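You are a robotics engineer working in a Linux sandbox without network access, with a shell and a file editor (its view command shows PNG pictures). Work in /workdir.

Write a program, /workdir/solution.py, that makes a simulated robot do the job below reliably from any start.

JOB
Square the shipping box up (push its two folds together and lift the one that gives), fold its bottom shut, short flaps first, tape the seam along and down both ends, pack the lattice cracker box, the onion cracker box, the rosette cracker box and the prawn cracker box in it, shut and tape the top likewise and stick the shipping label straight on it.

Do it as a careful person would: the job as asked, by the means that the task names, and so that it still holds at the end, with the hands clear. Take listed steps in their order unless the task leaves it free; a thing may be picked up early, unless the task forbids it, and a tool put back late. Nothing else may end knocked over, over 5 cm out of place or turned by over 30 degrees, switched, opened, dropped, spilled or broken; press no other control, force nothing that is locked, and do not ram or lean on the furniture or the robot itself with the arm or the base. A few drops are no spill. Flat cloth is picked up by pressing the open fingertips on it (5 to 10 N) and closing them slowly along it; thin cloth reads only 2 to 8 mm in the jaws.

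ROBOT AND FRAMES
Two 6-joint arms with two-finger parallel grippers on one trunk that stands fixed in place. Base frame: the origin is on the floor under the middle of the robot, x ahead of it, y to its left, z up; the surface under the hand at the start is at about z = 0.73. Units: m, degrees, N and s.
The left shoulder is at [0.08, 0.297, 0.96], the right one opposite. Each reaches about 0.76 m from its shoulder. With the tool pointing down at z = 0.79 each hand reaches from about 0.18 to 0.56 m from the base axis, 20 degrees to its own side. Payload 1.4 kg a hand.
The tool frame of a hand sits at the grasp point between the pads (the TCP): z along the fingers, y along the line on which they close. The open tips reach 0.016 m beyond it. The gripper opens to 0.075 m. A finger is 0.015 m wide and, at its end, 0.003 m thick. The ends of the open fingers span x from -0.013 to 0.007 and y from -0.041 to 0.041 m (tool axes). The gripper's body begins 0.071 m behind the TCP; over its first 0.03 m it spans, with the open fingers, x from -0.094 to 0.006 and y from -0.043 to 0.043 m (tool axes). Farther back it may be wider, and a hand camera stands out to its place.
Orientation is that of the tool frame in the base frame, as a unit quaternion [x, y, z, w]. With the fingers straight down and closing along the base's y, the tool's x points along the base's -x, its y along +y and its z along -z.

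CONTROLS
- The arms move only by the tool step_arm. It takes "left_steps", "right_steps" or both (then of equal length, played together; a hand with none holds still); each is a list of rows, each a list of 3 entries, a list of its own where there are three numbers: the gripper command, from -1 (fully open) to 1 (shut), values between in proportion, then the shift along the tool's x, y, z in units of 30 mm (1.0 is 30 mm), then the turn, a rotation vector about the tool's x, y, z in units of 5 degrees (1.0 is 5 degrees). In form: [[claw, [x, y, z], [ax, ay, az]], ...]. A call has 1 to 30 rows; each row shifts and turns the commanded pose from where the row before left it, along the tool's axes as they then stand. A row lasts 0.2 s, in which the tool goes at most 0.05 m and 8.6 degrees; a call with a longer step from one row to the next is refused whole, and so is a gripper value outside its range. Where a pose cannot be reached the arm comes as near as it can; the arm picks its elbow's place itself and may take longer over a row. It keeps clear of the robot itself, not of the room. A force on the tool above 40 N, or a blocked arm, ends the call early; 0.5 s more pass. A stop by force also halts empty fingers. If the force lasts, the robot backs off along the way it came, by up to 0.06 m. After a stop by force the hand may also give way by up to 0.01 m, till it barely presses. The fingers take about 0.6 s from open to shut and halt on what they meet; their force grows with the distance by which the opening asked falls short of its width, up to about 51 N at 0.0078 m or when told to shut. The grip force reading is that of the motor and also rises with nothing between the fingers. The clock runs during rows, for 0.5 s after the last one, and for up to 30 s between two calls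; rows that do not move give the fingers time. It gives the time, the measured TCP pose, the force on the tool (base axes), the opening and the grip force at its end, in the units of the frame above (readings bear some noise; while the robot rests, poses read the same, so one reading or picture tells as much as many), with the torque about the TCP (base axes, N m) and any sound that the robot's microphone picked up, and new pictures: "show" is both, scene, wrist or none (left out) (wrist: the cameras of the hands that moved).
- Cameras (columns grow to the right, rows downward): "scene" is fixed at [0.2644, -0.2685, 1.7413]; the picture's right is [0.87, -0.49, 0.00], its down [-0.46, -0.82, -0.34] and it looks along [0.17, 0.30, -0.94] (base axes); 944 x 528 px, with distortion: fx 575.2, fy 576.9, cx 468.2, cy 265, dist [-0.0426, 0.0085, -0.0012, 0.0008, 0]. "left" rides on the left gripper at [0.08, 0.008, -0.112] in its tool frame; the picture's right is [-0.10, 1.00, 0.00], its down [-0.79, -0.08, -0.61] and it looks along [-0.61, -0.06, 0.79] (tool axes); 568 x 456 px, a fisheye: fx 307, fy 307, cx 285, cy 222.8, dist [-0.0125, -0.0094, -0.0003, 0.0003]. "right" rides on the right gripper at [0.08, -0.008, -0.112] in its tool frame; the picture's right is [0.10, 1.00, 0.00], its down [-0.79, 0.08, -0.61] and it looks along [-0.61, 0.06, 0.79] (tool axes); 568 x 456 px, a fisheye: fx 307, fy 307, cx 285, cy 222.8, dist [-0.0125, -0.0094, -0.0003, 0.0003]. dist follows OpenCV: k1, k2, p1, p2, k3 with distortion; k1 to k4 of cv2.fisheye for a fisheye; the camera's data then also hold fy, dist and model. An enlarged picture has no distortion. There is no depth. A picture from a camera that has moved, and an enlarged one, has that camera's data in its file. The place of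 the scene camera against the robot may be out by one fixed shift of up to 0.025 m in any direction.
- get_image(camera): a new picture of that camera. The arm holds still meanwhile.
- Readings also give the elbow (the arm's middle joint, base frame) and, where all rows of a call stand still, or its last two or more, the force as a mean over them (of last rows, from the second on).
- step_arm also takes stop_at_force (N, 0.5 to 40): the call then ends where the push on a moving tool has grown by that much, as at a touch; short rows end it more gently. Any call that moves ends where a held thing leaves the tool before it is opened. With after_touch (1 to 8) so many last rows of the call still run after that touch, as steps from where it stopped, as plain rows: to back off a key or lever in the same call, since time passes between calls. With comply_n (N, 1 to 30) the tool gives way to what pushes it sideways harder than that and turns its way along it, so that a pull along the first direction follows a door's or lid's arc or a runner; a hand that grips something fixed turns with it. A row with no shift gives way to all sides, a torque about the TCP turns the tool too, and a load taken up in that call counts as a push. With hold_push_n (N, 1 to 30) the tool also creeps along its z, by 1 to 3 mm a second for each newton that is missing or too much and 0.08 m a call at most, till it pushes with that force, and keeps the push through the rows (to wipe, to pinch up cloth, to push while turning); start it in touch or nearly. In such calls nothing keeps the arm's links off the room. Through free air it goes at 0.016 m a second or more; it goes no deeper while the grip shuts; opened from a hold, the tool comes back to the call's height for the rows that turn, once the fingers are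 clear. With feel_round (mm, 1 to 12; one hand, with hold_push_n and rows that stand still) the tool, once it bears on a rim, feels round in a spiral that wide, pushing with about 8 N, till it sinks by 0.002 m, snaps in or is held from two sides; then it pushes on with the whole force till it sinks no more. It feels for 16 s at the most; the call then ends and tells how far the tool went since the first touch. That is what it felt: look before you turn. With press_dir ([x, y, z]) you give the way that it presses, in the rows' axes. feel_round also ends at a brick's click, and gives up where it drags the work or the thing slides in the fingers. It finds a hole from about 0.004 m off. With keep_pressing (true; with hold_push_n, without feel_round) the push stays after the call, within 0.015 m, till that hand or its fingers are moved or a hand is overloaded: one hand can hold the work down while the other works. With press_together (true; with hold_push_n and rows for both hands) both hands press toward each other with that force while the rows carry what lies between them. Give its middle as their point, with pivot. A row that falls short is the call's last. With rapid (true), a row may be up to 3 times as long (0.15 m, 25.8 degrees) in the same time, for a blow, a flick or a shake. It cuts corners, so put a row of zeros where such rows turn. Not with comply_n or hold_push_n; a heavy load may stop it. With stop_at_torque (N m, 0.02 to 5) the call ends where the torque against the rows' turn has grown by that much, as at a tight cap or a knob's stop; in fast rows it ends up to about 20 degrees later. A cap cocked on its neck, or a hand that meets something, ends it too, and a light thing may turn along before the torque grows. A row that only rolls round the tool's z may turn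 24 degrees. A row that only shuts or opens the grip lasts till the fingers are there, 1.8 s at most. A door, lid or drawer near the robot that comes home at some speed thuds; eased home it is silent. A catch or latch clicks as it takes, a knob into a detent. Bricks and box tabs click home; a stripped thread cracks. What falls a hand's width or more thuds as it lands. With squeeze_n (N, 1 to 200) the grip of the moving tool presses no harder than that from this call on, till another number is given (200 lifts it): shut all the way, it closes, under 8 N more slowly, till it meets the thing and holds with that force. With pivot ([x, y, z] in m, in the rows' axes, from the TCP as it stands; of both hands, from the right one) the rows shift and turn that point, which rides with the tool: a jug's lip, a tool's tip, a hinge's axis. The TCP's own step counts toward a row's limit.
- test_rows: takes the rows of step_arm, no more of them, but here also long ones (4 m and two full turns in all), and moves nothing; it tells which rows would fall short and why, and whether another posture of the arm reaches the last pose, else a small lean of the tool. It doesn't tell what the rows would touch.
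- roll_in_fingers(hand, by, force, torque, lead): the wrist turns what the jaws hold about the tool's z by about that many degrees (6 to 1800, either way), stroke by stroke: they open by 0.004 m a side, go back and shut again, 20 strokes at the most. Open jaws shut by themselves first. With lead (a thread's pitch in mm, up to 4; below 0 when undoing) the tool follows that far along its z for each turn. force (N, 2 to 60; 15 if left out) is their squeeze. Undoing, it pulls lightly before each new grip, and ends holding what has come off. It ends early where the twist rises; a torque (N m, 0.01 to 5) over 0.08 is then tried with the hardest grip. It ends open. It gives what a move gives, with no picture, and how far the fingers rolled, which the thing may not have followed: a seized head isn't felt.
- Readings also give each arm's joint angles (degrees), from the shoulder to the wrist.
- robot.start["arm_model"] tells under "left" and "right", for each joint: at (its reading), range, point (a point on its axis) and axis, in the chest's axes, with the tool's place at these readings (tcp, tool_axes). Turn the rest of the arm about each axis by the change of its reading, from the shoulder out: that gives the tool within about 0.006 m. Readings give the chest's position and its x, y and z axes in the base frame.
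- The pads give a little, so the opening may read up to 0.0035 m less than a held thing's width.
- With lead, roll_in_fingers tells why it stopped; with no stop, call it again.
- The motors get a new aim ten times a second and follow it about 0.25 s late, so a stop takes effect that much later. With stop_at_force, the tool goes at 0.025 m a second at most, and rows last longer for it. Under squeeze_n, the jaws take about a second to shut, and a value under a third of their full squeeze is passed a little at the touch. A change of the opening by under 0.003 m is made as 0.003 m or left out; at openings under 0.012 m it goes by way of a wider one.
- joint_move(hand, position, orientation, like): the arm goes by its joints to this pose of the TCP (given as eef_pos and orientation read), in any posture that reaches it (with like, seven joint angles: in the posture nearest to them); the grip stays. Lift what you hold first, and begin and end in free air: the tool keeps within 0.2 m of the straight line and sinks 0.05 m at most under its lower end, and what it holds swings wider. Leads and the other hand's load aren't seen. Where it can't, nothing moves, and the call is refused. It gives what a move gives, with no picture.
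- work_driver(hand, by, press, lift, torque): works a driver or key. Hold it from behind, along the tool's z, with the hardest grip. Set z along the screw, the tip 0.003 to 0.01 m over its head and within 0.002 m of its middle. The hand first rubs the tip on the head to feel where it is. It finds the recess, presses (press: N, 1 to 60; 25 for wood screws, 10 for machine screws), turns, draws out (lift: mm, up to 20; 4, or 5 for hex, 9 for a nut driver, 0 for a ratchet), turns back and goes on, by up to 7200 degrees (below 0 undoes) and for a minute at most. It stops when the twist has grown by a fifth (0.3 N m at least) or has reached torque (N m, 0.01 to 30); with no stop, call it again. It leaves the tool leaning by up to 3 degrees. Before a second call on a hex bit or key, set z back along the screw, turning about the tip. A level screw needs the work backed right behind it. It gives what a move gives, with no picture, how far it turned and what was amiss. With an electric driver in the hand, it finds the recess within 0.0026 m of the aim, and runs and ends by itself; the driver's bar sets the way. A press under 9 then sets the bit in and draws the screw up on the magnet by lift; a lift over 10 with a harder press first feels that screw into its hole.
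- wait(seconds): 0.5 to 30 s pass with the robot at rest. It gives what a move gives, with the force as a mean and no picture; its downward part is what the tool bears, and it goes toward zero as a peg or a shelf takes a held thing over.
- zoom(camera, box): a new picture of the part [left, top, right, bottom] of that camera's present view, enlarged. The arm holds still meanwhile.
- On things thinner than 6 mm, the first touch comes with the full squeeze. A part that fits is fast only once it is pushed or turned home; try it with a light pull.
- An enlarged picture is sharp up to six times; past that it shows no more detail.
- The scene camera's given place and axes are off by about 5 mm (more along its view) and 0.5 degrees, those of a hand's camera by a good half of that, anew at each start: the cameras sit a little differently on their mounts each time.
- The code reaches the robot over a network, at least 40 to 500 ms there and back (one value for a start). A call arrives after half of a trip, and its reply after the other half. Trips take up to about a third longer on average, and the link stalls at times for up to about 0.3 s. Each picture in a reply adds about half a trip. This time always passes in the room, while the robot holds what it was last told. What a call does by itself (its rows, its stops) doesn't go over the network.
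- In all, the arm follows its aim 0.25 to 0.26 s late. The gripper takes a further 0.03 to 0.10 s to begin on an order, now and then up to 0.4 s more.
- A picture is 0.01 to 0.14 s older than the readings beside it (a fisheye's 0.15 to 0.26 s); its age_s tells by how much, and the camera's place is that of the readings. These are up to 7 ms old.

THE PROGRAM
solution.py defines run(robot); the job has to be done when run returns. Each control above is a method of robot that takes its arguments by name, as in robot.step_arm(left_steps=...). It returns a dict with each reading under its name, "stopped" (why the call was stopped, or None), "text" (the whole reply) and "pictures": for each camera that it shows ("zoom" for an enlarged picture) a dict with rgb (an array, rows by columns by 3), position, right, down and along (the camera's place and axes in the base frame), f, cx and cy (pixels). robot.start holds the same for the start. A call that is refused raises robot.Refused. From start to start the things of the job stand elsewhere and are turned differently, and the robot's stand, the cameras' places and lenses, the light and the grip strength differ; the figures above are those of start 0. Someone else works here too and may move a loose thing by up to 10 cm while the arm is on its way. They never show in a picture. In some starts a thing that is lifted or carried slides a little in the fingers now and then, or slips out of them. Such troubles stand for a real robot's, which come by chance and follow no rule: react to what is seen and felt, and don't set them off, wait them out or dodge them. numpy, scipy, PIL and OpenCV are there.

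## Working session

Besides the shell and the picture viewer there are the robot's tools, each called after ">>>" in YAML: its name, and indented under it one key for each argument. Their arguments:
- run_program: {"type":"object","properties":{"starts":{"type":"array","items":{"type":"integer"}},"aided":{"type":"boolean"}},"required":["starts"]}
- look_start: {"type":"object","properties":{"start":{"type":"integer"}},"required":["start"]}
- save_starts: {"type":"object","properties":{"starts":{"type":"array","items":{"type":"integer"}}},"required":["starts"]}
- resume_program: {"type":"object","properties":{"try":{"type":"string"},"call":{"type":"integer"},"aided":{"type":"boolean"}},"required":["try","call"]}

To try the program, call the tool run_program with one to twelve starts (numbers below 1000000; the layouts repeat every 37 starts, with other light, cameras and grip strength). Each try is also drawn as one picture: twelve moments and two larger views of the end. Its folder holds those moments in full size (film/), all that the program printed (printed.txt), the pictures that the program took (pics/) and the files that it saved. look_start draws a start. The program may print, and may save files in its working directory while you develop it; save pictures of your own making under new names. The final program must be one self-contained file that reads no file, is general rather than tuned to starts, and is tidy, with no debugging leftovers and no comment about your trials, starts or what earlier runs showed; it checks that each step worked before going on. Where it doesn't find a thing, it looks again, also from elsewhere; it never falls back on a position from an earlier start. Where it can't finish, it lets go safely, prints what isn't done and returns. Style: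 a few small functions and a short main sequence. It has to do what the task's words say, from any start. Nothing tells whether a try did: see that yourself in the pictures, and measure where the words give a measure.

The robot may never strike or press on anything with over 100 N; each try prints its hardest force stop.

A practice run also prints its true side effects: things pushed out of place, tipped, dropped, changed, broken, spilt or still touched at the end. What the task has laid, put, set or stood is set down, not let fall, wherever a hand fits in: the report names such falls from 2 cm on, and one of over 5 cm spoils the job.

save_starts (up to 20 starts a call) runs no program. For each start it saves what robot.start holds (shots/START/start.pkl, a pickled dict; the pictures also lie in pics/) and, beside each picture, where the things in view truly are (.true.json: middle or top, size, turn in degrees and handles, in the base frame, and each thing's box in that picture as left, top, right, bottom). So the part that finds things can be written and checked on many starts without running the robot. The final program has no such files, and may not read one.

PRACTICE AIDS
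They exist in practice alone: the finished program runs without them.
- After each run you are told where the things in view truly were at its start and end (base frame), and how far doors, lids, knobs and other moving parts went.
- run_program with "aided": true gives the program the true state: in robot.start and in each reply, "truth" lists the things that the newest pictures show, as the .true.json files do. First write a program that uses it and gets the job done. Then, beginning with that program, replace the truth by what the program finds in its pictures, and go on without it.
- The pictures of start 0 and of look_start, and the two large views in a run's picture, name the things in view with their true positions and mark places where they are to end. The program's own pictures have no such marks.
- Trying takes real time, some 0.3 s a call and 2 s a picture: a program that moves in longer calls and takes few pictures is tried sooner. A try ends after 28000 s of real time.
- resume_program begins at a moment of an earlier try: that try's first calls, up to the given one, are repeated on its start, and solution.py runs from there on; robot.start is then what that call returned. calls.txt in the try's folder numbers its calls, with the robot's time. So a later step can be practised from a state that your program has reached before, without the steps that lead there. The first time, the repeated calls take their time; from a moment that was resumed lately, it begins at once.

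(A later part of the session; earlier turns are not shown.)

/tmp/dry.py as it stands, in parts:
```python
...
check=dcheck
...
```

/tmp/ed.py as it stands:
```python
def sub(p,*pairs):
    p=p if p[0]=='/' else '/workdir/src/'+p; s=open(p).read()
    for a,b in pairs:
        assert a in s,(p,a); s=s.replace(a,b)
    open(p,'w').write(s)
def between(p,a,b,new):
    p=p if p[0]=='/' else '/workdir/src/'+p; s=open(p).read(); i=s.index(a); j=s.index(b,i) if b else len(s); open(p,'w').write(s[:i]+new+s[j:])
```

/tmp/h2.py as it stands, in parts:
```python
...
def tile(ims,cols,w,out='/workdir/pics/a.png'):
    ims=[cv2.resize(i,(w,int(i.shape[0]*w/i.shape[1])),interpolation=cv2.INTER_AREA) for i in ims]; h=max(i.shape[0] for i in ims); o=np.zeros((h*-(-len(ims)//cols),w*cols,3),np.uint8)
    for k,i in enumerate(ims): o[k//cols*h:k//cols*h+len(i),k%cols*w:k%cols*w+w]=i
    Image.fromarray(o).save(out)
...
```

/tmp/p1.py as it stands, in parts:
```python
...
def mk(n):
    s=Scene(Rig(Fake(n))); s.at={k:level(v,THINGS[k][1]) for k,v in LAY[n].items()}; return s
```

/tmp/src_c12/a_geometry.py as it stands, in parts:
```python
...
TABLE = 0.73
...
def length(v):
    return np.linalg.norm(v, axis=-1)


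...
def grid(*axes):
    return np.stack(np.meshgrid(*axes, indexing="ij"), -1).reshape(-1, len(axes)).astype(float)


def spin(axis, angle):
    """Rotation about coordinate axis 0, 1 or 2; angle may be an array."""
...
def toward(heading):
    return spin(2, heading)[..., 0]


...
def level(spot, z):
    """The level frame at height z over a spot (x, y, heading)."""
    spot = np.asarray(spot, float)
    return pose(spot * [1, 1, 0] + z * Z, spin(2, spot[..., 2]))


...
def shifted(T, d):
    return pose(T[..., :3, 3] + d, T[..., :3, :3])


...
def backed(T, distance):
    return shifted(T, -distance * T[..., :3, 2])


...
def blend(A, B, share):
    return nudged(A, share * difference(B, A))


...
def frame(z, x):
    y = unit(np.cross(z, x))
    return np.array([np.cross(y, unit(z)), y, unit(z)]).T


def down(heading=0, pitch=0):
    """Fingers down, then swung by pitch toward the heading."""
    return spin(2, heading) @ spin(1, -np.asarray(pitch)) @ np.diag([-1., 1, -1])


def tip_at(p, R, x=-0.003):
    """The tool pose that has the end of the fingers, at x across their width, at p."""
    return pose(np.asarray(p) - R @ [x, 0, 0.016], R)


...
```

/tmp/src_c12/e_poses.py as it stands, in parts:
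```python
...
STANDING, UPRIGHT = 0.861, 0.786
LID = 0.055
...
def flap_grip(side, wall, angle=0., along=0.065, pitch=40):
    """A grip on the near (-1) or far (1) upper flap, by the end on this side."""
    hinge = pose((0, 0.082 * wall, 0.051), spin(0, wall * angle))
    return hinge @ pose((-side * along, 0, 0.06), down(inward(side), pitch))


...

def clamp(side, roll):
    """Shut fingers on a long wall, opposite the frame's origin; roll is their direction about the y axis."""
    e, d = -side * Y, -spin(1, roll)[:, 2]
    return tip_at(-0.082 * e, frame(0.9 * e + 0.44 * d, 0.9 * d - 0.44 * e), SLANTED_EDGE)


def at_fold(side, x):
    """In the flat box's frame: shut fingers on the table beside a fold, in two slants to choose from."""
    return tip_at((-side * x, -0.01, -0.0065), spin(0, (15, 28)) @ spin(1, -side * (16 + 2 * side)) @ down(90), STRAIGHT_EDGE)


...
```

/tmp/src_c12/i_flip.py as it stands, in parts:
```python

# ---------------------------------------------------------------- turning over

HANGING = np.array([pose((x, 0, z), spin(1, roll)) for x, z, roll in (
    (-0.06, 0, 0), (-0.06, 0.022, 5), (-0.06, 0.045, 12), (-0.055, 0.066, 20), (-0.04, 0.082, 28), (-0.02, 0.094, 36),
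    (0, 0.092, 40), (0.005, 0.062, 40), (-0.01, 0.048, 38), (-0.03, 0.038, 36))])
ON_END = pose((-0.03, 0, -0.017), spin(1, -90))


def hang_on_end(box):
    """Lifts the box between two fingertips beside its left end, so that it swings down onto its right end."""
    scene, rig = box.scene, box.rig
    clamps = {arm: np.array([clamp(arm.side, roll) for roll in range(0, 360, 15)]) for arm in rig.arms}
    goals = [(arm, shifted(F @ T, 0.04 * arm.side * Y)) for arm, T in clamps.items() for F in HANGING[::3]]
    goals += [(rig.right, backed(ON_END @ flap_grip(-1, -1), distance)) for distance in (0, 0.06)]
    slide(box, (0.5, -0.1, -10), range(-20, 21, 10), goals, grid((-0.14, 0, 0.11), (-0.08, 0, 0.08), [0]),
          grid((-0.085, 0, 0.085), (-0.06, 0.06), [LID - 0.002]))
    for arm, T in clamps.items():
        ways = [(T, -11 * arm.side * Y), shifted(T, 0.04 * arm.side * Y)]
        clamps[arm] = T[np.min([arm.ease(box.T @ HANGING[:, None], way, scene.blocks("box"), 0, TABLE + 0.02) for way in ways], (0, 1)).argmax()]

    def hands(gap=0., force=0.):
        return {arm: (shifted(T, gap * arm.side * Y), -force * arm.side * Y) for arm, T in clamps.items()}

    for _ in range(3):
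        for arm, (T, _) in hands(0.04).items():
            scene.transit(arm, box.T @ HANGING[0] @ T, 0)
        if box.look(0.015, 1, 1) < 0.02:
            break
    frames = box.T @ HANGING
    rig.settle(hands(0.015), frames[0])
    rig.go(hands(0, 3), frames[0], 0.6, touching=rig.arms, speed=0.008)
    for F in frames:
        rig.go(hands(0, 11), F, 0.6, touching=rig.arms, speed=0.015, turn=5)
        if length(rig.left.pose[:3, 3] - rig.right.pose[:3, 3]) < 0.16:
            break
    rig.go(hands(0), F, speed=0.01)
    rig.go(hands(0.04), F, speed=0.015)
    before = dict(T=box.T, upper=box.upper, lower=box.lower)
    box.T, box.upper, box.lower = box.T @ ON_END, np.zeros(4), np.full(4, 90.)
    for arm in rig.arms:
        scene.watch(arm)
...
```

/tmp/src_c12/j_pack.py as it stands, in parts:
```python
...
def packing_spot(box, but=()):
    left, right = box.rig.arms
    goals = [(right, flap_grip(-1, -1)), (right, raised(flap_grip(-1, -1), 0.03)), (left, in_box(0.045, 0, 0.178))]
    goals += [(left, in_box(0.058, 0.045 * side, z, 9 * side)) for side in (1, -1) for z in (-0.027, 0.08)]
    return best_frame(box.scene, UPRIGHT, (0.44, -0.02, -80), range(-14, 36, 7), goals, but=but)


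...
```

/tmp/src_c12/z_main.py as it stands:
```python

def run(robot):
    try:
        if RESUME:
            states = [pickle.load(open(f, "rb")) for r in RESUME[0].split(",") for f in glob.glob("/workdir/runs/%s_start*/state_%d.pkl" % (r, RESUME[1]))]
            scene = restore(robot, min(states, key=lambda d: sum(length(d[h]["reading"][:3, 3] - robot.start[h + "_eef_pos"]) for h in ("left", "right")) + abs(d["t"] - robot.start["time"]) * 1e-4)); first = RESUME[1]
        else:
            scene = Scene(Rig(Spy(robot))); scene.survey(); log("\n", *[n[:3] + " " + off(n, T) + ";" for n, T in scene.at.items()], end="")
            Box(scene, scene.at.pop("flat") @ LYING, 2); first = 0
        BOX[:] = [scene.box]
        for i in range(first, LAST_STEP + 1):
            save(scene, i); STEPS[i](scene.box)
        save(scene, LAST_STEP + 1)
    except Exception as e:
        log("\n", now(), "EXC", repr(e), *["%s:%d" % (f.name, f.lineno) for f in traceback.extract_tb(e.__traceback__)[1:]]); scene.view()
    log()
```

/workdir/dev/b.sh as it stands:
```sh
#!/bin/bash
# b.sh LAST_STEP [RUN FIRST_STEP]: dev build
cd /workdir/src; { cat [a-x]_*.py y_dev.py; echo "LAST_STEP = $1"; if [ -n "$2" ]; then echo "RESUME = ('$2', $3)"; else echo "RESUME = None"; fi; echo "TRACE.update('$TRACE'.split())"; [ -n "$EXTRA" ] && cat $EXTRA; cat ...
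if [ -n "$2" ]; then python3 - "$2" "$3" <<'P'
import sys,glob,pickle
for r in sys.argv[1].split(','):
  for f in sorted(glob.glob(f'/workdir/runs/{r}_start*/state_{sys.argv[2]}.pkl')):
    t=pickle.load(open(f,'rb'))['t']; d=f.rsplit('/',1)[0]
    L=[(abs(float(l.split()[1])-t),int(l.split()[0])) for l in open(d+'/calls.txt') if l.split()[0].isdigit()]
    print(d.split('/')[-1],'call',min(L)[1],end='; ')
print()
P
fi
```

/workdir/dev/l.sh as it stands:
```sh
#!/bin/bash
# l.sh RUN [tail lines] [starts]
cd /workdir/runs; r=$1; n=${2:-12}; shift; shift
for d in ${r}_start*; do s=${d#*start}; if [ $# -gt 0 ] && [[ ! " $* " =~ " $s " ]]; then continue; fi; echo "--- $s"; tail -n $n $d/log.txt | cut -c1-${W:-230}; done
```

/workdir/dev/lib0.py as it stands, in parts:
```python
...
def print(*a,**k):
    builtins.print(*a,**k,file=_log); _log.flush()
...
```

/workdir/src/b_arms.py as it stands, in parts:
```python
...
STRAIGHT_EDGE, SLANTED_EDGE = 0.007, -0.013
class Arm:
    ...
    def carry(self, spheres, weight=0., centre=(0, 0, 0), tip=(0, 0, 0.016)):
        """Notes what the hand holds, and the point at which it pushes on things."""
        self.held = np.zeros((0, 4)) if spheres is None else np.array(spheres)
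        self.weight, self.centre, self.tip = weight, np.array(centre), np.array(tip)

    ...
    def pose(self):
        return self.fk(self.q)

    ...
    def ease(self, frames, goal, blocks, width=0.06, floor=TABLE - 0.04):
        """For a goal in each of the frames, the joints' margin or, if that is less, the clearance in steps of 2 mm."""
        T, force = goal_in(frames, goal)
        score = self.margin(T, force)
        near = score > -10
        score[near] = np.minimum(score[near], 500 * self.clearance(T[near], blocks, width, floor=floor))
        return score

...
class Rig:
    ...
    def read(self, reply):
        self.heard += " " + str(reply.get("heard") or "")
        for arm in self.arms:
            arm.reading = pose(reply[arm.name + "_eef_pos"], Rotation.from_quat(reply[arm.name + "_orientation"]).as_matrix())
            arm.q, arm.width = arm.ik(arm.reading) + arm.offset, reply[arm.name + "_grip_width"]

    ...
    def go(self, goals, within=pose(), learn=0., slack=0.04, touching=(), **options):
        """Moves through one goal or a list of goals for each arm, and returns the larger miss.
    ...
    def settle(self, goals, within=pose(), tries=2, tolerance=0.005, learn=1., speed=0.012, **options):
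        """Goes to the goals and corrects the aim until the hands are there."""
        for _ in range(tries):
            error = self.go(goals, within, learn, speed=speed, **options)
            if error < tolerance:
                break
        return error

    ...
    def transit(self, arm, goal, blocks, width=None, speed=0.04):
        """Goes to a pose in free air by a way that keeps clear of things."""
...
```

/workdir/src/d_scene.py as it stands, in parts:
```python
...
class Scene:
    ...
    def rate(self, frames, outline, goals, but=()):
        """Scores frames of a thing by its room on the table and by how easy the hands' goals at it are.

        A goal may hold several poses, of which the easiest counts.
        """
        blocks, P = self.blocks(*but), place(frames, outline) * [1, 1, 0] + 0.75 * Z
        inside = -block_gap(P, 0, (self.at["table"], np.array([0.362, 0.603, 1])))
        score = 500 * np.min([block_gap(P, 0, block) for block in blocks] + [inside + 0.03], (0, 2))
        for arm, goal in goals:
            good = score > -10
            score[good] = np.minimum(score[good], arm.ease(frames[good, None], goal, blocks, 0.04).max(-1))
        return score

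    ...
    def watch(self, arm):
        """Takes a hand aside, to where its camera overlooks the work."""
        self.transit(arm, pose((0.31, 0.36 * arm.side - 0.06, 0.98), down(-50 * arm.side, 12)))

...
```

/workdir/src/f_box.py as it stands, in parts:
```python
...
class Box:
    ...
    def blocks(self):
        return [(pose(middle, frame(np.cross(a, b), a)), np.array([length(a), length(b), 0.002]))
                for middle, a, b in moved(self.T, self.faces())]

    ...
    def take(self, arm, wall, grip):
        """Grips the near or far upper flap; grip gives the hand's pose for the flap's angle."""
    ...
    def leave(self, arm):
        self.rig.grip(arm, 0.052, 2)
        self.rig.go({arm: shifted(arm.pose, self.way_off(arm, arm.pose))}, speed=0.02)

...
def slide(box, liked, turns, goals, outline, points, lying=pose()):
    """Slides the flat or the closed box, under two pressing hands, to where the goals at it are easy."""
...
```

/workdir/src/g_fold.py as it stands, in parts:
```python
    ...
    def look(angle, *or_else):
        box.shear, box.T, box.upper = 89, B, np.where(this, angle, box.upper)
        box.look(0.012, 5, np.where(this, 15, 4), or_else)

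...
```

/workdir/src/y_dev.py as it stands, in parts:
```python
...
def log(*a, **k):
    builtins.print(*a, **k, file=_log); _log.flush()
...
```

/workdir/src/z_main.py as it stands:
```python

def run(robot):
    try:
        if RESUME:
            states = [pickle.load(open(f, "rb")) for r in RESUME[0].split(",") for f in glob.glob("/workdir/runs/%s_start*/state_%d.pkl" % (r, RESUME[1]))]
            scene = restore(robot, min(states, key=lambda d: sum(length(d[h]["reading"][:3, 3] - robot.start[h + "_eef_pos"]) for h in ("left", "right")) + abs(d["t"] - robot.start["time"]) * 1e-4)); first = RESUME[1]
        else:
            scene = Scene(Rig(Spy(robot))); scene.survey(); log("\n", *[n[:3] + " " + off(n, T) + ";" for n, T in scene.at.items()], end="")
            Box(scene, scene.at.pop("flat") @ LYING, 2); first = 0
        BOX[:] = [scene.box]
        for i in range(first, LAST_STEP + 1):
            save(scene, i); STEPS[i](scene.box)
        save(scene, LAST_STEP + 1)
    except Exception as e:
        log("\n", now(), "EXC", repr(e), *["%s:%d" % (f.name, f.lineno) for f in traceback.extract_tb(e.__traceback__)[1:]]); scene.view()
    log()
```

```bash
cd /workdir; W=300 dev/l.sh 098 24; ls runs/098_start14/pics | tail -22 | tr '\n' ' '
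```

```text
--- 14

== 5 hang_on_end #0 t=542 spot (0.488,-0.100,-20) 14
 #5 slide (0.474,-0.115,-36) mv2 92[90,90,91,91] 87 T92[90,90,90,90] e-9,-4,-0/-1 l-1,-2,-2 r-0,3,-0 
 #13 slide (0.492,-0.108,-28) mv9 92[90,90,91,91] 80 T92[90,90,90,90] e-10,-5,-0/-1 l0,0,-1 r1,2,-0 
 #17 slide (0.491,-0.100,-21) mv4 92[90,90,91,91] 77 T92[90,90,90,90] e-10,-4,-0/-1 l0,-0,-0 r0,2,-1 
 #21 slide (0.491,-0.100,-21) mv1 92[90,90,91,91] 85 T92[90,90,90,90] e-8,-5,-0/-1 l-1,-1,-1 r-1,3,-1 
 #26 hang_on_e (0.492,-0.103,-21) mv3 92[90,90,91,91] 77 T92[90,90,90,90] e-7,-7,-0/-1 l1,-2,2 r1,3,1 
  #27 L1674  l1,4,1 f0,1,1 r-5,-2,-4 f-1,-1,1 T92[90,90,90,90] @64,10,0/-0,0,1 P-50,98,-2 -65,-113,-14 th0
  #28 L1674  l2,0,1 f-1,-0,0 r0,-0,-0 f-1,-0,-1 T92[90,90,90,90] @64,10,0/-0,0,1 P-49,95,-2 -61,-111,-11 th0
  #29 L1675  l-2,-4,3 f-0,3,1 r-1,-1,2 f1,-4,1 T92[90,90,90,90] @65,7,0/-0,0,2 P-53,79,-1 -63,-94,-8 th0
  #30 L1677  l-3,-7,3 f0,11,1 r-1,1,3 f-0,-12,0 T92[90,90,90,90] @65,7,0/0,0,2 P-54,76,-0 -63,-92,-7 th0
  #31 L1677  l-3,-5,-15 f1,9,-2 r2,2,-2 f0,-9,-2 T92[90,90,90,90] @65,8,-14/-0,-4,2 P-54,76,0 -60,-92,6 th1
  #32 L1677  l-3,-6,-16 f-1,9,-2 r5,1,-0 f1,-9,-1 T92[90,90,90,90] @67,8,-15/-1,-3,3 P-54,77,1 -60,-92,6 th9
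  #33 L1677  l2,-6,-2 f-0,9,-2 r-2,1,-6 f-0,-11,-1 T92[90,90,90,90] @67,6,-10/3,-1,0 P-53,76,2 -63,-92,-1 th20
  #34 L1677  l-7,-12,9 f-2,2,-1 r-7,5,5 f-1,-1,-3 T92[90,90,90,90] @24,7,-60/0,-17,-2 P-3,68,69 -5,-90,60 th11
  #35 L1677  l-29,-54,4 f-2,0,-2 r-18,26,13 f-2,0,-2 T92[90,90,90,90] @5,10,-108/1,-34,-2 P41,26,103 50,-69,101 th2
  #36 L1680  l-5,-6,5 f1,1,1 r-2,3,0 f0,1,-0 T92[90,90,90,90] @5,10,-108/1,-34,-2 P60,75,91 56,-93,82 th2
  #37 L1681  l-2,-4,-1 f-3,-2,-2 r-1,-0,-4 f-1,1,-2 T92[90,90,90,90] @5,10,-108/1,-34,-2 P58,117,84 57,-136,78 th2
 #42 hang_on_e (0.413,-0.069,-24) mv59 93[90,90,92,91] 58/77 T92[90,90,90,90] e-7,-5,-0/-1 l0,-1,0 r-0,0,1 
== 6 pack #42 t=610
419_scene.json 419_scene.png 420_scene.json 420_scene.png 421_scene.json 421_scene.png 422_scene.json 422_scene.png 423_scene.json 423_scene.png 424_scene.json 424_scene.png 425_scene.json 425_scene.png 426_scene.json 426_scene.png 429_scene.json 429_scene.png 430_left.json 430_left.png 431_right.json 431_right.png 
```

```bash
cd /workdir; ls runs/098_start14/pics | grep scene.png | tail -14 | tr '\n' ' '; python3 - <<'E'
exec(open('/tmp/h2.py').read())
fs=sorted(glob.glob('/workdir/runs/098_start14/pics/*scene.png'))[-9:-3]
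tile([np.array(Image.open(f).convert('RGB'))[60:420,200:680] for f in fs],3,480)
E
```

```text
408_scene.png 413_scene.png 416_scene.png 417_scene.png 418_scene.png 419_scene.png 420_scene.png 421_scene.png 422_scene.png 423_scene.png 424_scene.png 425_scene.png 426_scene.png 429_scene.png 
```

View /workdir/pics/a.png

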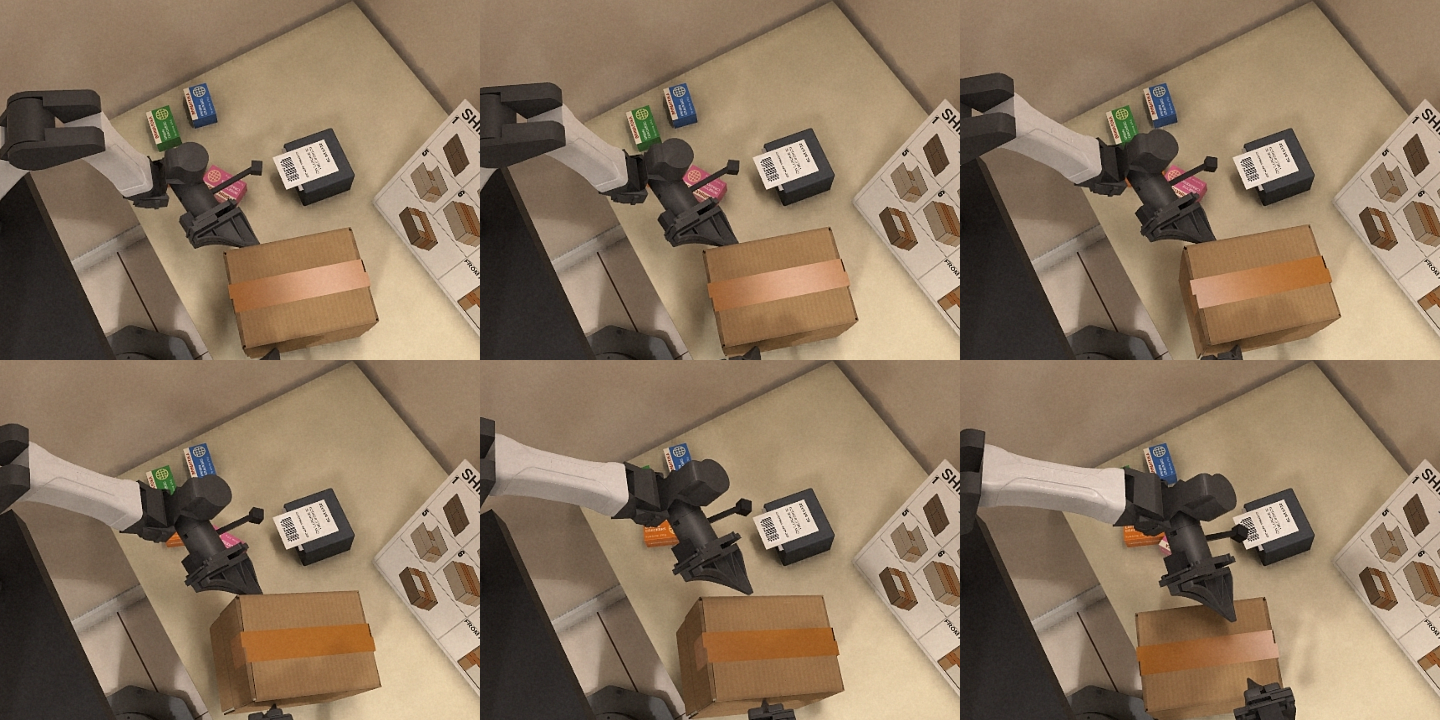

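```bash
cd /workdir; cat > /tmp/x1.py <<'E'
def clampl(side, roll, lam):
    e, d = -side * Y, -spin(1, roll)[:, 2]; c, s = toward(lam)[:2]
    return tip_at(-0.082 * e, frame(s * e + c * d, s * d - c * e), np.interp(lam, (85, 95), (SLANTED_EDGE, STRAIGHT_EDGE)))
def exp(box):
    scene, rig = box.scene, box.rig
    clamps = {arm: np.array([clamp(arm.side, roll) for roll in range(0, 360, 15)]) for arm in rig.arms}
    goals = [(arm, shifted(F @ T, 0.04 * arm.side * Y)) for arm, T in clamps.items() for F in HANGING[::3]]
    goals += [(rig.right, backed(ON_END @ flap_grip(-1, -1), distance)) for distance in (0, 0.06)]
    slide(box, (0.5, -0.1, -10), range(-20, 21, 10), goals, grid((-0.14, 0, 0.11), (-0.08, 0, 0.08), [0]), grid((-0.085, 0, 0.085), (-0.06, 0.06), [LID - 0.002]))
    for lam, jaws in ((64, 0), (55, 0), (75, 0), (90, 0), (105, 0), (120, 0), (140, 0), (64, 0.03)):
        F = box.T @ pose((-0.05, 0, 0.025)); cl = {}
        for arm in rig.arms:
            T = np.array([clampl(arm.side, roll, lam) for roll in range(0, 360, 15)])
            sc = np.min([arm.ease(F, way, scene.blocks("box"), 0, TABLE + 0.02) for way in [(T, -9 * arm.side * Y), shifted(T, 0.03 * arm.side * Y)]], 0)
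            cl[arm] = T[sc.argmax()]; log("\nlam", lam, jaws, arm.name, 15 * sc.argmax(), "%.0f" % sc.max(), end="")
        def hands(gap=0., force=0., z=0.):
            return {arm: (shifted(T, gap * arm.side * Y + z * Z), -force * arm.side * Y) for arm, T in cl.items()}
        for arm, (T, _) in hands(0.03).items(): scene.transit(arm, F @ T, jaws)
        rig.settle(hands(0.012), F); rig.go(hands(0, 3), F, 0.6, touching=rig.arms, speed=0.008); rig.go(hands(0, 9), F, 0.6, touching=rig.arms, speed=0.008)
        def test(z):
            rig.go(hands(0, 9, z), F, 1e-6, speed=0.008); log(" o", *["%.0f" % np.degrees(np.arcsin(-a.side * (F[:3, 1] @ a.pose[:3, 2]))) for a in rig.arms], end="")
        for z in (0, -0.02, -0.04): test(z)
        rig.go(hands(0, 0, -0.02), F, speed=0.01); rig.go(hands(0.03), F, speed=0.015)
        box.look(0.02, 1, 1)
STEPS = list(STEPS); STEPS[5] = exp
E
TRACE="test PTS" EXTRA=/tmp/x1.py dev/b.sh 5 094 5
```

```text
094_start14 call 347; 094_start15 call 351; 
```

>>> resume_program:
  try: "094_start14"
  call: 347
  aided: true

```text
start 14: the program ran to its end; ended at 751 s after 133 calls; force stops 0; side effects: none; picture: runs/099_start14/film.png
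truly, at the start (base frame, m): shipping box middle [0.48, -0.026, 0.732], turned -87.0 degrees; lattice cracker box middle [0.447, 0.266, 0.749], turned -25.0 degrees; shipping box inside top [0.435, -0.028, 0.813], turned -87.0 degrees; onion cracker box middle [0.454, 0.383, 0.749], turned 80.0 degrees; rosette cracker box middle [0.506, 0.158, 0.749], turned 129.0 degrees; prawn cracker box middle [0.551, 0.394, 0.749], turned 77.0 degrees; shipping label middle [0.66, 0.126, 0.805], turned -100.0 degrees; shipping box left bottom flap middle [0.391, 0.0, 0.738], turned to 0.0 degrees (shut 90.0, open 0.0); shipping box front bottom flap middle [0.388, -0.03, 0.732], turned to 0.0 degrees (shut 90.0, open 0.0); shipping box back bottom flap middle [0.396, -0.19, 0.741], turned to 0.0 degrees (shut 90.0, open 0.0); shipping box left wall middle [0.478, 0.004, 0.738], turned to 2.0 degrees (shut 90.0, open 0.0); shipping box back wall middle [0.487, -0.186, 0.741], turned to 178.0 degrees (shut 90.0, open 0.0); shipping box left top flap middle [0.566, 0.008, 0.738], turned to 0.0 degrees (shut 90.0, open 0.0); shipping box front top flap middle [0.571, -0.022, 0.732], turned to 0.0 degrees (shut 90.0, open 0.0); shipping box back top flap middle [0.578, -0.182, 0.741], turned to 0.0 degrees (shut 90.0, open 0.0); label feeder middle [0.685, 0.122, 0.767], turned -100.0 degrees
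truly, at the end (base frame, m): shipping box middle [0.487, -0.188, 0.861], turned -20.0 degrees; lattice cracker box middle [0.447, 0.268, 0.749], turned -24.0 degrees; shipping box inside top [0.515, -0.111, 0.906], turned -20.0 degrees; onion cracker box middle [0.454, 0.383, 0.749], turned 80.0 degrees; rosette cracker box middle [0.498, 0.191, 0.749], turned 118.0 degrees; prawn cracker box middle [0.551, 0.394, 0.749], turned 77.0 degrees; shipping label middle [0.66, 0.126, 0.805], turned -100.0 degrees; shipping box back wall middle [0.538, -0.032, 0.861], turned to 88.3 degrees (shut 90.0, open 0.0); shipping box back bottom flap middle [0.524, -0.07, 0.912], turned to 89.9 degrees (shut 90.0, open 0.0); shipping box front bottom flap middle [0.501, -0.149, 0.912], turned to 90.1 degrees (shut 90.0, open 0.0); shipping box back top flap middle [0.538, -0.032, 0.77], turned to -0.0 degrees (shut 90.0, open 0.0); shipping box left bottom flap middle [0.446, -0.085, 0.908], turned to 89.8 degrees (shut 90.0, open 0.0); shipping box front top flap middle [0.487, -0.187, 0.77], turned to 0.4 degrees (shut 90.0, open 0.0); shipping box left wall middle [0.407, -0.072, 0.861], turned to 91.7 degrees (shut 90.0, open 0.0); shipping box left top flap middle [0.408, -0.072, 0.774], turned to 0.9 degrees (shut 90.0, open 0.0); shipping box right bottom flap middle [0.579, -0.135, 0.908], turned to 89.8 degrees (shut 90.0, open 0.0)
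truly, parts that move: shipping box left bottom flap turns from 90 (shut) to 0 (open) degrees: 0 at the start, 0 to 90 on the way, 89.8 at the end; shipping box front bottom flap turns from 90 (shut) to 0 (open) degrees: 0 at the start, 0 to 90.2 on the way, 90.1 at the end; shipping box back bottom flap turns from 90 (shut) to 0 (open) degrees: 0 at the start, 0 to 90.3 on the way, 89.9 at the end; shipping box left wall turns from 90 (shut) to 0 (open) degrees: 2 at the start, 2 to 91.8 on the way, 91.7 at the end; shipping box back wall turns from 90 (shut) to 0 (open) degrees: 178 at the start, 88.2 to 178 on the way, 88.3 at the end; shipping box left top flap turns from 90 (shut) to 0 (open) degrees: 0 at the start, 0 to 1 on the way, 0.9 at the end; shipping box front top flap turns from 90 (shut) to 0 (open) degrees: 0 at the start, -2.1 to 1.8 on the way, 0.4 at the end; shipping box back top flap turns from 90 (shut) to 0 (open) degrees: 0 at the start, -0.7 to 1.9 on the way, -0 at the end
```

```bash
cd /workdir; W=300 dev/l.sh 099 60 | grep -v "slide\| exp " | sed 's/T9[0-9]\[[0-9,]*\]//; s/L[0-9]* //'
```

```text
--- 14

lam 64 0 left 345 16
lam 64 0 right 345 30
  #28  l-4,-6,3 f-0,9,-1 r-2,0,-1 f-0,-9,1  @57,6,-25/-0,0,2 P-56,77,17 -58,-92,12 th0 o 66 64
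  #29  l2,-5,19 f-1,9,0 r2,1,3 f0,-9,2  @57,7,-24/0,0,1 P-51,76,11 -54,-92,-4 th0 o 65 64
  #30  l2,-5,18 f-2,7,1 r2,1,2 f1,-9,1  @58,7,-24/1,0,1 P-51,76,-11 -54,-93,-24 th1 o 65 64
lam 55 0 left 285 25
lam 55 0 right 345 34
  #42  l-5,-8,-0 f-2,9,1 r-1,1,1 f-1,-8,0  @55,6,-25/0,0,2 P-47,77,22 -57,-93,15 th0 o 57 56
  #43  l1,-7,19 f-3,8,4 r1,2,6 f1,-9,2  @59,6,-25/0,0,1 P-47,78,21 -56,-93,-0 th0 o 56 55
  #44  l5,-8,36 f-2,10,6 r2,2,3 f1,-9,2  @61,5,-25/0,0,0 P-46,77,18 -58,-93,-23 th0 o 56 55
lam 75 0 left 285 1
lam 75 0 right 345 20
  #55  l-4,-5,1 f-0,10,2 r-2,-1,4 f-2,-10,1  @57,7,-25/-0,0,2 P-47,76,23 -58,-91,16 th0 o 77 76
  #56  l1,0,20 f-3,12,5 r4,4,22 f-3,-14,7  @62,11,-25/-0,0,1 P-47,75,22 -57,-91,14 th0 o 76 79
  #57  l5,2,34 f-2,10,6 r9,6,29 f-1,-10,7  @65,14,-25/0,0,1 P-47,75,16 -55,-91,2 th0 o 76 80
lam 90 0 left 195 -68
lam 90 0 right 45 -4
  #70  l-106,-21,143 f-2,-1,1 r-6,4,-8 f-0,0,-1  @54,15,-25/0,0,0 P-159,47,170 -62,-92,15 th0 o 83 89
  #71  l-112,-21,157 f3,2,-0 r-6,5,-7 f-1,-1,1  @55,16,-25/0,0,0 P-166,46,164 -64,-93,-4 th0 o 84 88
  #72  l-124,-21,179 f-0,0,0 r-9,5,-13 f-1,-1,1  @55,16,-25/0,0,0 P-178,46,167 -67,-93,-31 th0 o 84 87
lam 105 0 left 120 4
lam 105 0 right 135 5
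  #84  l-3,-2,6 f-1,7,-1 r-0,-3,1 f-1,-10,2  @54,9,-24/1,0,3 P-47,76,25 -54,-93,21 th1 o 76 76
  #85  l-0,-1,23 f-3,7,2 r2,-1,18 f1,-7,6  @56,9,-25/0,0,3 P-47,76,24 -53,-92,18 th0 o 76 78
  #86  l-0,-0,39 f-2,6,6 r3,-0,21 f0,-8,5  @56,11,-25/0,0,3 P-46,75,20 -53,-92,1 th0 o 78 78
lam 120 0 left 150 21
lam 120 0 right 135 12
  #97  l-1,-2,1 f1,9,0 r-2,-2,1 f0,-8,1  @54,8,-25/-0,0,2 P-50,77,21 -55,-94,21 th0 o 60 60
  #98  l1,-2,16 f-3,7,0 r-2,-1,2 f-1,-9,1  @55,8,-24/1,0,1 P-49,77,14 -55,-93,3 th1 o 60 60
  #99  l0,-2,14 f-3,8,1 r-2,-2,0 f-1,-9,2  @55,8,-24/1,0,1 P-50,77,-9 -54,-94,-19 th1 o 60 60
lam 140 0 left 150 30
lam 140 0 right 135 11
  #111  l-3,-3,1 f0,9,-1 r-0,-1,3 f-0,-10,-1  @55,8,-25/-0,0,2 P-53,79,22 -55,-94,24 th0 o 41 41
  #112  l2,-2,17 f-0,8,1 r4,0,5 f0,-9,1  @55,9,-25/0,0,2 P-49,78,18 -50,-94,6 th0 o 40 40
  #113  l0,-2,16 f0,10,1 r5,-0,4 f1,-9,0  @54,9,-24/0,0,2 P-49,78,-4 -50,-95,-14 th0 o 40 40
lam 64 0.03 left 345 16
lam 64 0.03 right 345 28
  #126  l-2,-6,-4 f1,9,-1 r0,1,3 f1,-9,-0  @55,6,-25/-0,0,1 P-53,77,9 -54,-92,16 th0 o 66 65
  #127  l1,-6,9 f1,8,0 r1,1,5 f1,-9,1  @55,6,-25/-0,0,1 P-50,77,2 -53,-92,-2 th0 o 66 65
  #128  l1,-6,11 f-2,7,1 r0,1,5 f1,-8,1  @55,6,-25/-0,0,1 P-50,76,-16 -53,-92,-22 th0 o 66 65
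== 6 pack #133 t=750
```

```bash
cd /workdir
cat /tmp/p1.py | head -40; cat /tmp/dry.py | head -70
```

```text
exec(open('/tmp/h2.py').read())
LAY=pickle.load(open('/tmp/layouts.pkl','rb')); LAY[31]['table']=np.array([0.357,-0.38,-45]); LAY[31]['leaflet']=np.array([0.44,-0.53,-45]); LAY[36]['leaflet']=np.array([0.55,-0.42,-41])
for n,(x,y,a) in {6:(0.037,-0.524,-14),21:(0.076,-0.527,-23),28:(0.155,-0.478,-41),31:(0.108,-0.497,-45)}.items(): LAY[n]['gun']=np.r_[(np.array([x,y,0])+spin(2,a)@[-0.0934,-0.017,0])[:2],a]
def mk(n):
    s=Scene(Rig(Fake(n))); s.at={k:level(v,THINGS[k][1]) for k,v in LAY[n].items()}; return s
# dry run: ideal arms, perfect vision; reports low joint margins / clearances per call site
exec(open('/tmp/p1.py').read())
import traceback
OUT=[]; SEEN={}
def site():
    st=[f for f in traceback.extract_stack() if f.filename=='<string>' and f.name not in('go','settle','transit','play','send','park','grip','roll','hover','<module>','job','dgo','dtransit','site','note','dbest','main','close_and_tape','push','dcheck')]
    return '>'.join(f.name for f in st[-2:])+':%d'%st[-1].lineno if st else ''
def note(kind,v):
    k=(site(),kind); SEEN[k]=min(SEEN.get(k,99),v)
_go=Rig.go; _push=Arm.pushing
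def dplay(s,ways,**o):
    for arm,way in ways.items():
        arm.aim=arm.sent=way[-1]; arm.q=arm.ik(way[-1]); st=site()
        arm.width=arm.jaws if arm.jaws>0 else 0.053 if 'pick' in st or (arm.side>0 and len(arm.held)==2) else 0.022 if 'take_gun' in st or len(arm.held)==3 else 0.002
        if 'tape' in st: s.heard+=' rip'
def dgo(s,goals,within=pose(),learn=0.,slack=0.04,touching=(),**o):
    ways={}
    for arm,way in goals.items():
        way=[goal_in(within,g) for g in(way if isinstance(way,list) else[way])]; ways[arm]=[T for T,f in way]
        m=[float(arm.margin(T,f)) for T,f in way]; T,f=way[int(np.argmin(m))]; q=arm.pushing(T,f)
        note(arm.name[0]+'J%d'%(np.minimum(q-LIMITS[0],LIMITS[1]-q).argmin()+1),min(m))
    dplay(s,ways)
    for arm in ways:
        note(arm.name[0]+'x',5+500*float(arm.clearance(np.array(ways[arm]),SC[0].blocks('box','flat','gun' if 'gun' in site() else '','label' if 'label' in site() else '',*(CRACKERS if 'pick' in site() else ())),floor=0.6).min()))
    c,r=s.left.spheres(); note('arms',5+500*float((length(c[:,None]-s.right.spheres()[0])-s.right.spheres()[1]-r[:,None]).min()))
    return 0.
Rig.play=dplay; Rig.go=dgo
_tr=Rig.transit
def dtransit(s,arm,goal,blocks,width=None,speed=0.04):
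    arm.jaws=arm.jaws if width is None else width
    way=arm.route(goal,blocks,s.other(arm).spheres()) if ROUTE else [goal]
    note(arm.name[0]+'T',5+500*float(arm.clearance(np.array(way),blocks,arm.jaws).min())); s.go({arm:way})
Rig.transit=dtransit
Box.look=lambda s,*a,**k:0.; Scene.recheck=lambda s,n:0.; Scene.survey=lambda s:[s.park(a) for a in s.rig.arms]
_best=best_frame
def dbest(*a,**k):
    T,sc=_best(*a,**k); OUT.append('%s(%.2f,%.2f,%.0f)=%.0f'%(site().split('>')[-1][:4],*spot_of(T),sc)); return T,sc
best_frame=dbest
def dcheck(c,m):
    if not c and not any(w in m for w in('slipped from','stay square','fell flat')): raise Trouble(m)
check=dcheck
_pr=prise
def prise(box):
    F=box.T@inverse(LYING); box.T,box.shear=F@PRISED,25
ROUTE='-r' in sys.argv; SC=[]
for n in [int(a) for a in sys.argv[1:] if a[0]!='-']:
    s=mk(n); SC[:]=[s]; OUT.clear(); SEEN.clear(); t=time.time(); end='ok'
    try:
        s.survey(); s.home=dict(s.at); step=None; box=Box(s,s.at.pop('flat')@LYING,2)
        for step in STEPS: step(box)
    except Trouble as e: end=f'TROUBLE {step.__name__}: {e}'
    print(n,end,'%.0fs'%(time.time()-t),' '.join(OUT)); print('   ','; '.join(f'{k[0]} {k[1]} {v:.0f}' for k,v in SEEN.items() if v<2))
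```

```bash
cd /tmp; cat > /tmp/k1.py <<'E'
exec(open('/tmp/p1.py').read())
def clampw(side, slant, roll0, sign, lam=78):
    ang=np.array([0,25,60,90,120,155,180]); h=np.array([0.091,0.14,0.152,0.152,0.152,0.135,0.094])
    e=-side*Y; z=np.sin(np.radians(lam))*e+np.cos(np.radians(lam))*spin(1,slant)[:,0]
    R=frame(z,Z)@spin(2,roll0-side*sign*(ang-90))
    return np.array([tip_at(np.array([0,0,hh-0.131])-0.083*e,r) for hh,r in zip(h,R)])
s=mk(14); del s.at['flat']
for y,hd in ((0,0),(-0.1,-12),(-0.1,-20),(-0.2,-25),(-0.12,-35),(-0.2,-35)):
  for x in (0.38,0.45,0.52):
    F=level((x,y,hd),STANDING); out=''
    for arm in s.rig.arms:
        res=[]
        for slant in range(-30,121,30):
          for roll0 in range(0,360,30):
            for sign in (1,-1):
                T=clampw(arm.side,slant,roll0,sign)
                res.append((min(arm.ease(F,(T,-8*arm.side*Y),s.blocks(),0,TABLE).min(),arm.ease(F,shifted(T[[0,-1]],0.03*arm.side*Y),s.blocks(),0,TABLE).min()),slant,roll0,sign))
        res.sort(reverse=True); out+=' | '+' '.join('%.0f:%d,%d,%d'%r for r in res[:4])
    print(x,y,hd,out)
E
python3 /tmp/k1.py
```

```text
0.38 0 0  | 3:60,150,1 2:60,150,-1 -2:90,90,1 -2:90,90,-1 | 10:60,210,1 10:60,210,-1 9:90,240,1 9:90,240,-1
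0.45 0 0  | 4:30,180,1 4:30,180,-1 -1:60,150,1 -3:60,150,-1 | 10:30,210,1 10:30,210,-1 9:60,240,1 9:60,210,1
0.52 0 0  | 7:60,150,1 7:60,150,-1 3:30,150,1 3:30,180,1 | 10:30,210,1 10:30,210,-1 9:60,240,1 8:90,240,1
0.38 -0.1 -12  | 7:60,150,-1 6:60,150,1 5:30,180,-1 4:30,180,1 | 6:90,300,1 6:90,300,-1 5:90,270,1 5:90,270,-1
0.45 -0.1 -12  | 6:30,180,1 6:30,180,-1 0:60,150,1 -1:60,150,-1 | 9:60,240,1 7:60,240,-1 4:30,210,-1 3:30,210,1
0.52 -0.1 -12  | -4:0,210,-1 -4:0,210,1 -8:30,180,1 -9:30,180,-1 | 6:30,210,1 6:60,240,1 5:30,210,-1 5:60,240,-1
0.38 -0.1 -20  | 2:30,150,-1 1:30,150,1 -0:90,60,1 -1:90,60,-1 | 10:90,240,1 9:90,240,-1 5:120,270,-1 5:60,240,-1
0.45 -0.1 -20  | -1:0,180,-1 -2:0,210,-1 -2:0,150,1 -3:0,180,1 | 11:90,240,1 9:60,210,-1 9:90,240,-1 8:60,210,1
0.52 -0.1 -20  | -11:0,210,1 -11:0,210,-1 -13:0,180,1 -14:30,90,1 | 15:60,210,1 15:60,210,-1 11:90,240,1 9:90,240,-1
0.38 -0.2 -25  | 12:30,150,1 12:30,150,-1 11:60,150,1 11:60,150,-1 | 8:90,330,1 8:90,330,-1 3:90,300,1 2:120,330,-1
0.45 -0.2 -25  | -1:30,180,1 -2:30,180,-1 -2:0,210,1 -2:0,210,-1 | 0:30,240,1 0:30,240,-1 -5:90,300,1 -6:60,270,1
0.52 -0.2 -25  | -23:0,210,1 -23:0,210,-1 -27:30,120,1 -27:30,120,-1 | -1:30,180,1 -1:30,180,-1 -3:60,210,-1 -5:60,210,1
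0.38 -0.12 -35  | -20:30,90,-1 -20:30,90,1 -22:30,60,1 -23:30,60,-1 | -5:120,240,-1 -7:120,240,1 -20:90,240,-1 -21:120,210,-1
0.45 -0.12 -35  | -55:30,270,1 -55:30,270,-1 -56:30,90,1 -56:30,90,-1 | 0:120,210,-1 -1:120,210,1 -1:120,240,1 -1:120,240,-1
0.52 -0.12 -35  | -95:30,270,-1 -95:30,270,1 -99:60,270,-1 -99:60,270,1 | 14:120,210,-1 13:120,210,1 9:90,210,-1 8:90,210,1
0.38 -0.2 -35  | 4:30,120,1 3:30,120,-1 2:0,180,1 2:0,180,-1 | 6:90,270,-1 5:90,270,1 3:90,300,1 3:90,300,-1
0.45 -0.2 -35  | -17:0,210,1 -17:0,210,-1 -21:0,180,1 -22:0,150,1 | 9:90,240,1 8:90,240,-1 4:60,240,1 4:60,240,-1
0.52 -0.2 -35  | -89:30,270,-1 -89:30,90,1 -89:30,270,1 -89:30,90,-1 | 0:60,180,1 0:60,180,-1 -1:90,210,-1 -3:90,210,1
```

```bash
cd /tmp; sed -i 's/ang=np.array(\[0,25,60,90,120,155,180\])/ang=np.array([22,40,70,100,130,155,157])/; s/lam=78/lam=76/; s/for sign in (1,-1)/for sign in (1,)/; s/range(0,360,30)/range(0,360,15)/; s/(-0.12,-35),//; s/(0.38,0.45,0.52)/(0.36,0.42,0.48)/' k1.py; python3 k1.py
```

```text
0.36 0 0  | 8:90,90,1 8:90,105,1 7:90,75,1 6:60,120,1 | 13:60,195,1 12:60,210,1 12:90,285,1 11:90,225,1
0.42 0 0  | 4:60,165,1 2:60,90,1 2:30,180,1 1:60,180,1 | 12:60,195,1 12:60,210,1 11:90,285,1 11:90,270,1
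0.48 0 0  | 12:30,180,1 12:60,165,1 6:30,195,1 4:30,165,1 | 12:30,180,1 12:60,195,1 12:60,210,1 12:30,195,1
0.36 -0.1 -12  | 13:60,180,1 11:90,90,1 8:90,105,1 7:90,120,1 | 9:60,285,1 9:90,315,1 9:60,225,1 9:90,300,1
0.42 -0.1 -12  | 14:30,195,1 7:30,180,1 6:60,180,1 4:60,165,1 | 10:60,210,1 9:60,225,1 9:60,270,1 6:60,240,1
0.48 -0.1 -12  | 2:30,165,1 1:30,195,1 1:0,180,1 1:0,210,1 | 11:60,210,1 10:30,195,1 9:60,225,1 9:60,270,1
0.36 -0.1 -20  | 9:60,90,1 7:30,180,1 7:90,90,1 6:60,105,1 | 12:90,285,1 11:90,225,1 11:90,270,1 8:90,240,1
0.42 -0.1 -20  | 8:30,180,1 -1:0,180,1 -2:0,195,1 -3:30,165,1 | 12:60,210,1 12:90,210,1 11:90,225,1 11:90,270,1
0.48 -0.1 -20  | -6:30,135,1 -6:0,135,1 -9:0,195,1 -10:60,75,1 | 16:60,180,1 16:60,195,1 15:60,210,1 13:90,210,1
0.36 -0.2 -25  | 15:30,195,1 15:30,180,1 15:30,165,1 14:60,165,1 | 10:90,345,1 7:90,330,1 7:60,345,1 7:90,0,1
0.42 -0.2 -25  | 12:30,180,1 12:30,165,1 11:0,180,1 10:30,195,1 | 8:60,300,1 7:60,285,1 5:60,270,1 5:30,210,1
0.48 -0.2 -25  | 4:30,195,1 2:0,195,1 1:0,210,1 -2:30,180,1 | 3:60,285,1 2:60,240,1 1:60,255,1 1:60,270,1
0.36 -0.2 -35  | 7:30,150,1 7:30,165,1 5:0,195,1 5:0,180,1 | 7:90,300,1 7:90,270,1 6:90,315,1 6:90,285,1
0.42 -0.2 -35  | 3:0,195,1 2:0,180,1 1:0,210,1 -2:0,165,1 | 11:90,285,1 11:90,225,1 11:90,270,1 9:60,225,1
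0.48 -0.2 -35  | -10:0,240,1 -15:0,225,1 -20:0,210,1 -25:0,195,1 | 9:90,270,1 9:60,225,1 8:90,240,1 8:90,255,1
```

```bash
cd /workdir; python3 - <<'E'
import sys; sys.path.insert(0,'/tmp')
from ed import *
between('e_poses.py','def clamp(side, roll):','def at_fold','''def clamps(side):
    """Shut fingers on a long wall: for each stage of turning the box over, poses to choose from.

    They stand nearly square to the wall, since slanted fingertips slide on card.
    """
    slant, roll = grid((30, 60, 90), range(-15, 106, 20)).T
    R = spin(1, slant) @ down(-76 * side, 90)
    return np.array([tip_at((-0.012, 0.084 * side, z), R @ spin(2, side * (slant - roll + 68 - turn))) for z, turn in (
        (-0.04, 0), (0.01, 15), (0.028, 45), (0.028, 75), (0.028, 105), (0.015, 135), (-0.012, 135), (-0.037, 135))])


''')
sub('d_scene.py',('''        A goal may hold several poses, of which the easiest counts.''','''        A goal may hold several poses, of which the easiest counts, or several stages of those.'''),
('arm.ease(frames[good, None], goal, blocks, 0.04).max(-1)','arm.ease(frames[good, None, None], goal, blocks, 0.04).min(1).max(1)'))
open('/workdir/src/i_flip.py','w').write('''

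# ---------------------------------------------------------------- turning over

TURNED = pose((-0.024, 0, UPRIGHT - STANDING))
ON_END = pose((-0.03, 0, -0.017), spin(1, -90))


def roll_over(box):
    """Lifts the box between two fingertips, rolls it over its right end and sets it down on its bottom."""
    scene, rig = box.scene, box.rig
    goals = [(arm, shifted(clamps(arm.side)[[0, 3, 7]], gap * arm.side * Y)) for arm in rig.arms for gap in (-0.015, 0.03)]
    slide(box, (0.42, -0.12, -15), range(-18, 19, 6), goals, grid((-0.17, 0, 0.15), (-0.08, 0, 0.08), [0]),
          grid((-0.085, 0, 0.085), (-0.06, 0.06), [LID - 0.002]))
    ways = {}
    for arm in rig.arms:
        T = clamps(arm.side)
        score = [arm.ease(box.T, goal, scene.blocks("box"), 0, TABLE) for goal in ((T, -9 * arm.side * Y), shifted(T[[0, -1]], 0.03 * arm.side * Y))]
        ways[arm] = T[:, np.vstack(score).min(0).argmax()]

    def hands(stage, gap=0., force=0.):
        return {arm: (shifted(way[stage], gap * arm.side * Y), -force * arm.side * Y) for arm, way in ways.items()}

    for _ in range(3):
        for arm, (T, _) in hands(0, 0.035).items():
            scene.transit(arm, box.T @ T, 0)
        if box.look(0.015, 1, 1) < 0.02:
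            break
    rig.settle(hands(0, 0.015), box.T)
    rig.go(hands(0, 0, 3), box.T, 0.6, touching=rig.arms, speed=0.008)
    for stage in range(8):
        rig.go(hands(stage, 0, 9), box.T, 0.6, touching=rig.arms, speed=0.012, turn=5)
        if length(rig.left.pose[:3, 3] - rig.right.pose[:3, 3]) < 0.17:
            break
    rig.go(hands(stage), box.T, speed=0.01)
    rig.go(hands(stage, 0.035), box.T, speed=0.015)
    others = [dict(T=box.T, upper=box.upper, lower=box.lower), dict(T=box.T @ ON_END)]
    box.T, box.upper, box.lower = box.T @ TURNED, np.zeros(4), np.full(4, 90.)
    for arm in rig.arms:
        scene.watch(arm)
    box.look(0.03, 1, 2, others)


def turn_over(box):
    right = box.rig.right
    for _ in range(4):
        if box.empty:
            roll_over(box)
    check(not box.empty, "the box would not tip over")
    box.take(right, -1, lambda angle: flap_grip(-1, -1, angle))
    box.carry(packing_spot(box)[0], 0.006 if box.T[2, 2] > 0.7 else 0.03)
    box.leave(right)
    box.scene.watch(right)
    box.look(0.02, 1)
''')
E
cd /tmp; timeout 500 python3 dry.py 14 15 | cut -c1-900
```

```text
14 ok 20s slid(0.50,-0.11,-75)=10 stan(0.42,-0.06,-70)=14 shor(0.44,-0.08,-92)=14 tapi(0.46,-0.12,-40)=15 slid(0.49,-0.08,-3)=12 pack(0.44,-0.04,-80)=14 shor(0.45,-0.08,-85)=19 tapi(0.49,-0.12,-40)=14
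    fold_short_flaps>square:1360 rJ6 -2; fold_short_flaps>take:1176 rJ4 -1; fold_short_flaps>leave:1192 rJ4 -1; turn_over>take:1176 rJ3 -60; turn_over>take:1179 rJ3 -56; turn_over>take:1180 rJ3 -51; turn_over>carry:1208 rJ6 -48; turn_over>carry:1208 rJ4 -14; turn_over>carry:1210 rJ4 -14; turn_over>leave:1192 rJ4 -39; stick_label:1836 lJ4 1
15 ok 19s slid(0.48,-0.05,-112)=3 stan(0.42,-0.06,-70)=15 shor(0.44,-0.08,-92)=14 tapi(0.46,-0.12,-40)=15 slid(0.49,-0.14,-15)=12 pack(0.44,-0.02,-80)=20 shor(0.45,-0.08,-85)=19 tapi(0.49,-0.12,-40)=14
    fold_short_flaps>square:1360 rJ6 -2; fold_short_flaps>take:1176 rJ4 -1; fold_short_flaps>leave:1192 rJ4 -1; turn_over>take:1176 rJ3 -48; turn_over>take:1179 rJ3 -46; turn_over>take:1180 rJ3 -45; turn_over>carry:1208 rJ6 -45; stick_label:1836 lJ4 1
```

```bash
cd /workdir; python3 - <<'E'
import sys; sys.path.insert(0,'/tmp')
from ed import *
between('i_flip.py','def turn_over(box):',None,'''def turn_over(box):
    for _ in range(4):
        if box.empty:
            roll_over(box)
    check(not box.empty, "the box would not turn over")
    goal = packing_spot(box)[0]
    way, blocks = np.array([blend(box.T, goal, share) for share in (0, 0.5, 1)]), box.scene.blocks("box")
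    arm, wall = max(itertools.product(box.rig.arms, (-1, 1)), key=lambda by: by[0].ease(way, flap_grip(by[0].side, by[1]), blocks).min())
    box.take(arm, wall, lambda angle: flap_grip(arm.side, wall, angle))
    box.carry(goal, 0.006 if box.T[2, 2] > 0.7 else 0.03)
    box.leave(arm)
    box.scene.watch(box.rig.right)
    box.look(0.02, 1)
''')
E
cd /tmp; timeout 500 python3 dry.py 14 15 | cut -c1-900; cd /workdir; TRACE="roll_over PTS" dev/b.sh 11 094 5
```

```text
14 ok 22s slid(0.50,-0.11,-75)=10 stan(0.42,-0.06,-70)=14 shor(0.44,-0.08,-92)=14 tapi(0.46,-0.12,-40)=15 slid(0.49,-0.08,-3)=12 pack(0.44,-0.04,-80)=14 shor(0.45,-0.08,-85)=19 tapi(0.49,-0.12,-40)=14
    fold_short_flaps>square:1360 rJ6 -2; fold_short_flaps>take:1176 rJ4 -1; fold_short_flaps>leave:1192 rJ4 -1; stick_label:1838 lJ4 1
15 ok 21s slid(0.48,-0.05,-112)=3 stan(0.42,-0.06,-70)=15 shor(0.44,-0.08,-92)=14 tapi(0.46,-0.12,-40)=15 slid(0.49,-0.14,-15)=12 pack(0.44,-0.02,-80)=20 shor(0.45,-0.08,-85)=19 tapi(0.49,-0.12,-40)=14
    fold_short_flaps>square:1360 rJ6 -2; fold_short_flaps>take:1176 rJ4 -1; fold_short_flaps>leave:1192 rJ4 -1; stick_label:1838 lJ4 1
094_start14 call 347; 094_start15 call 351; 
```

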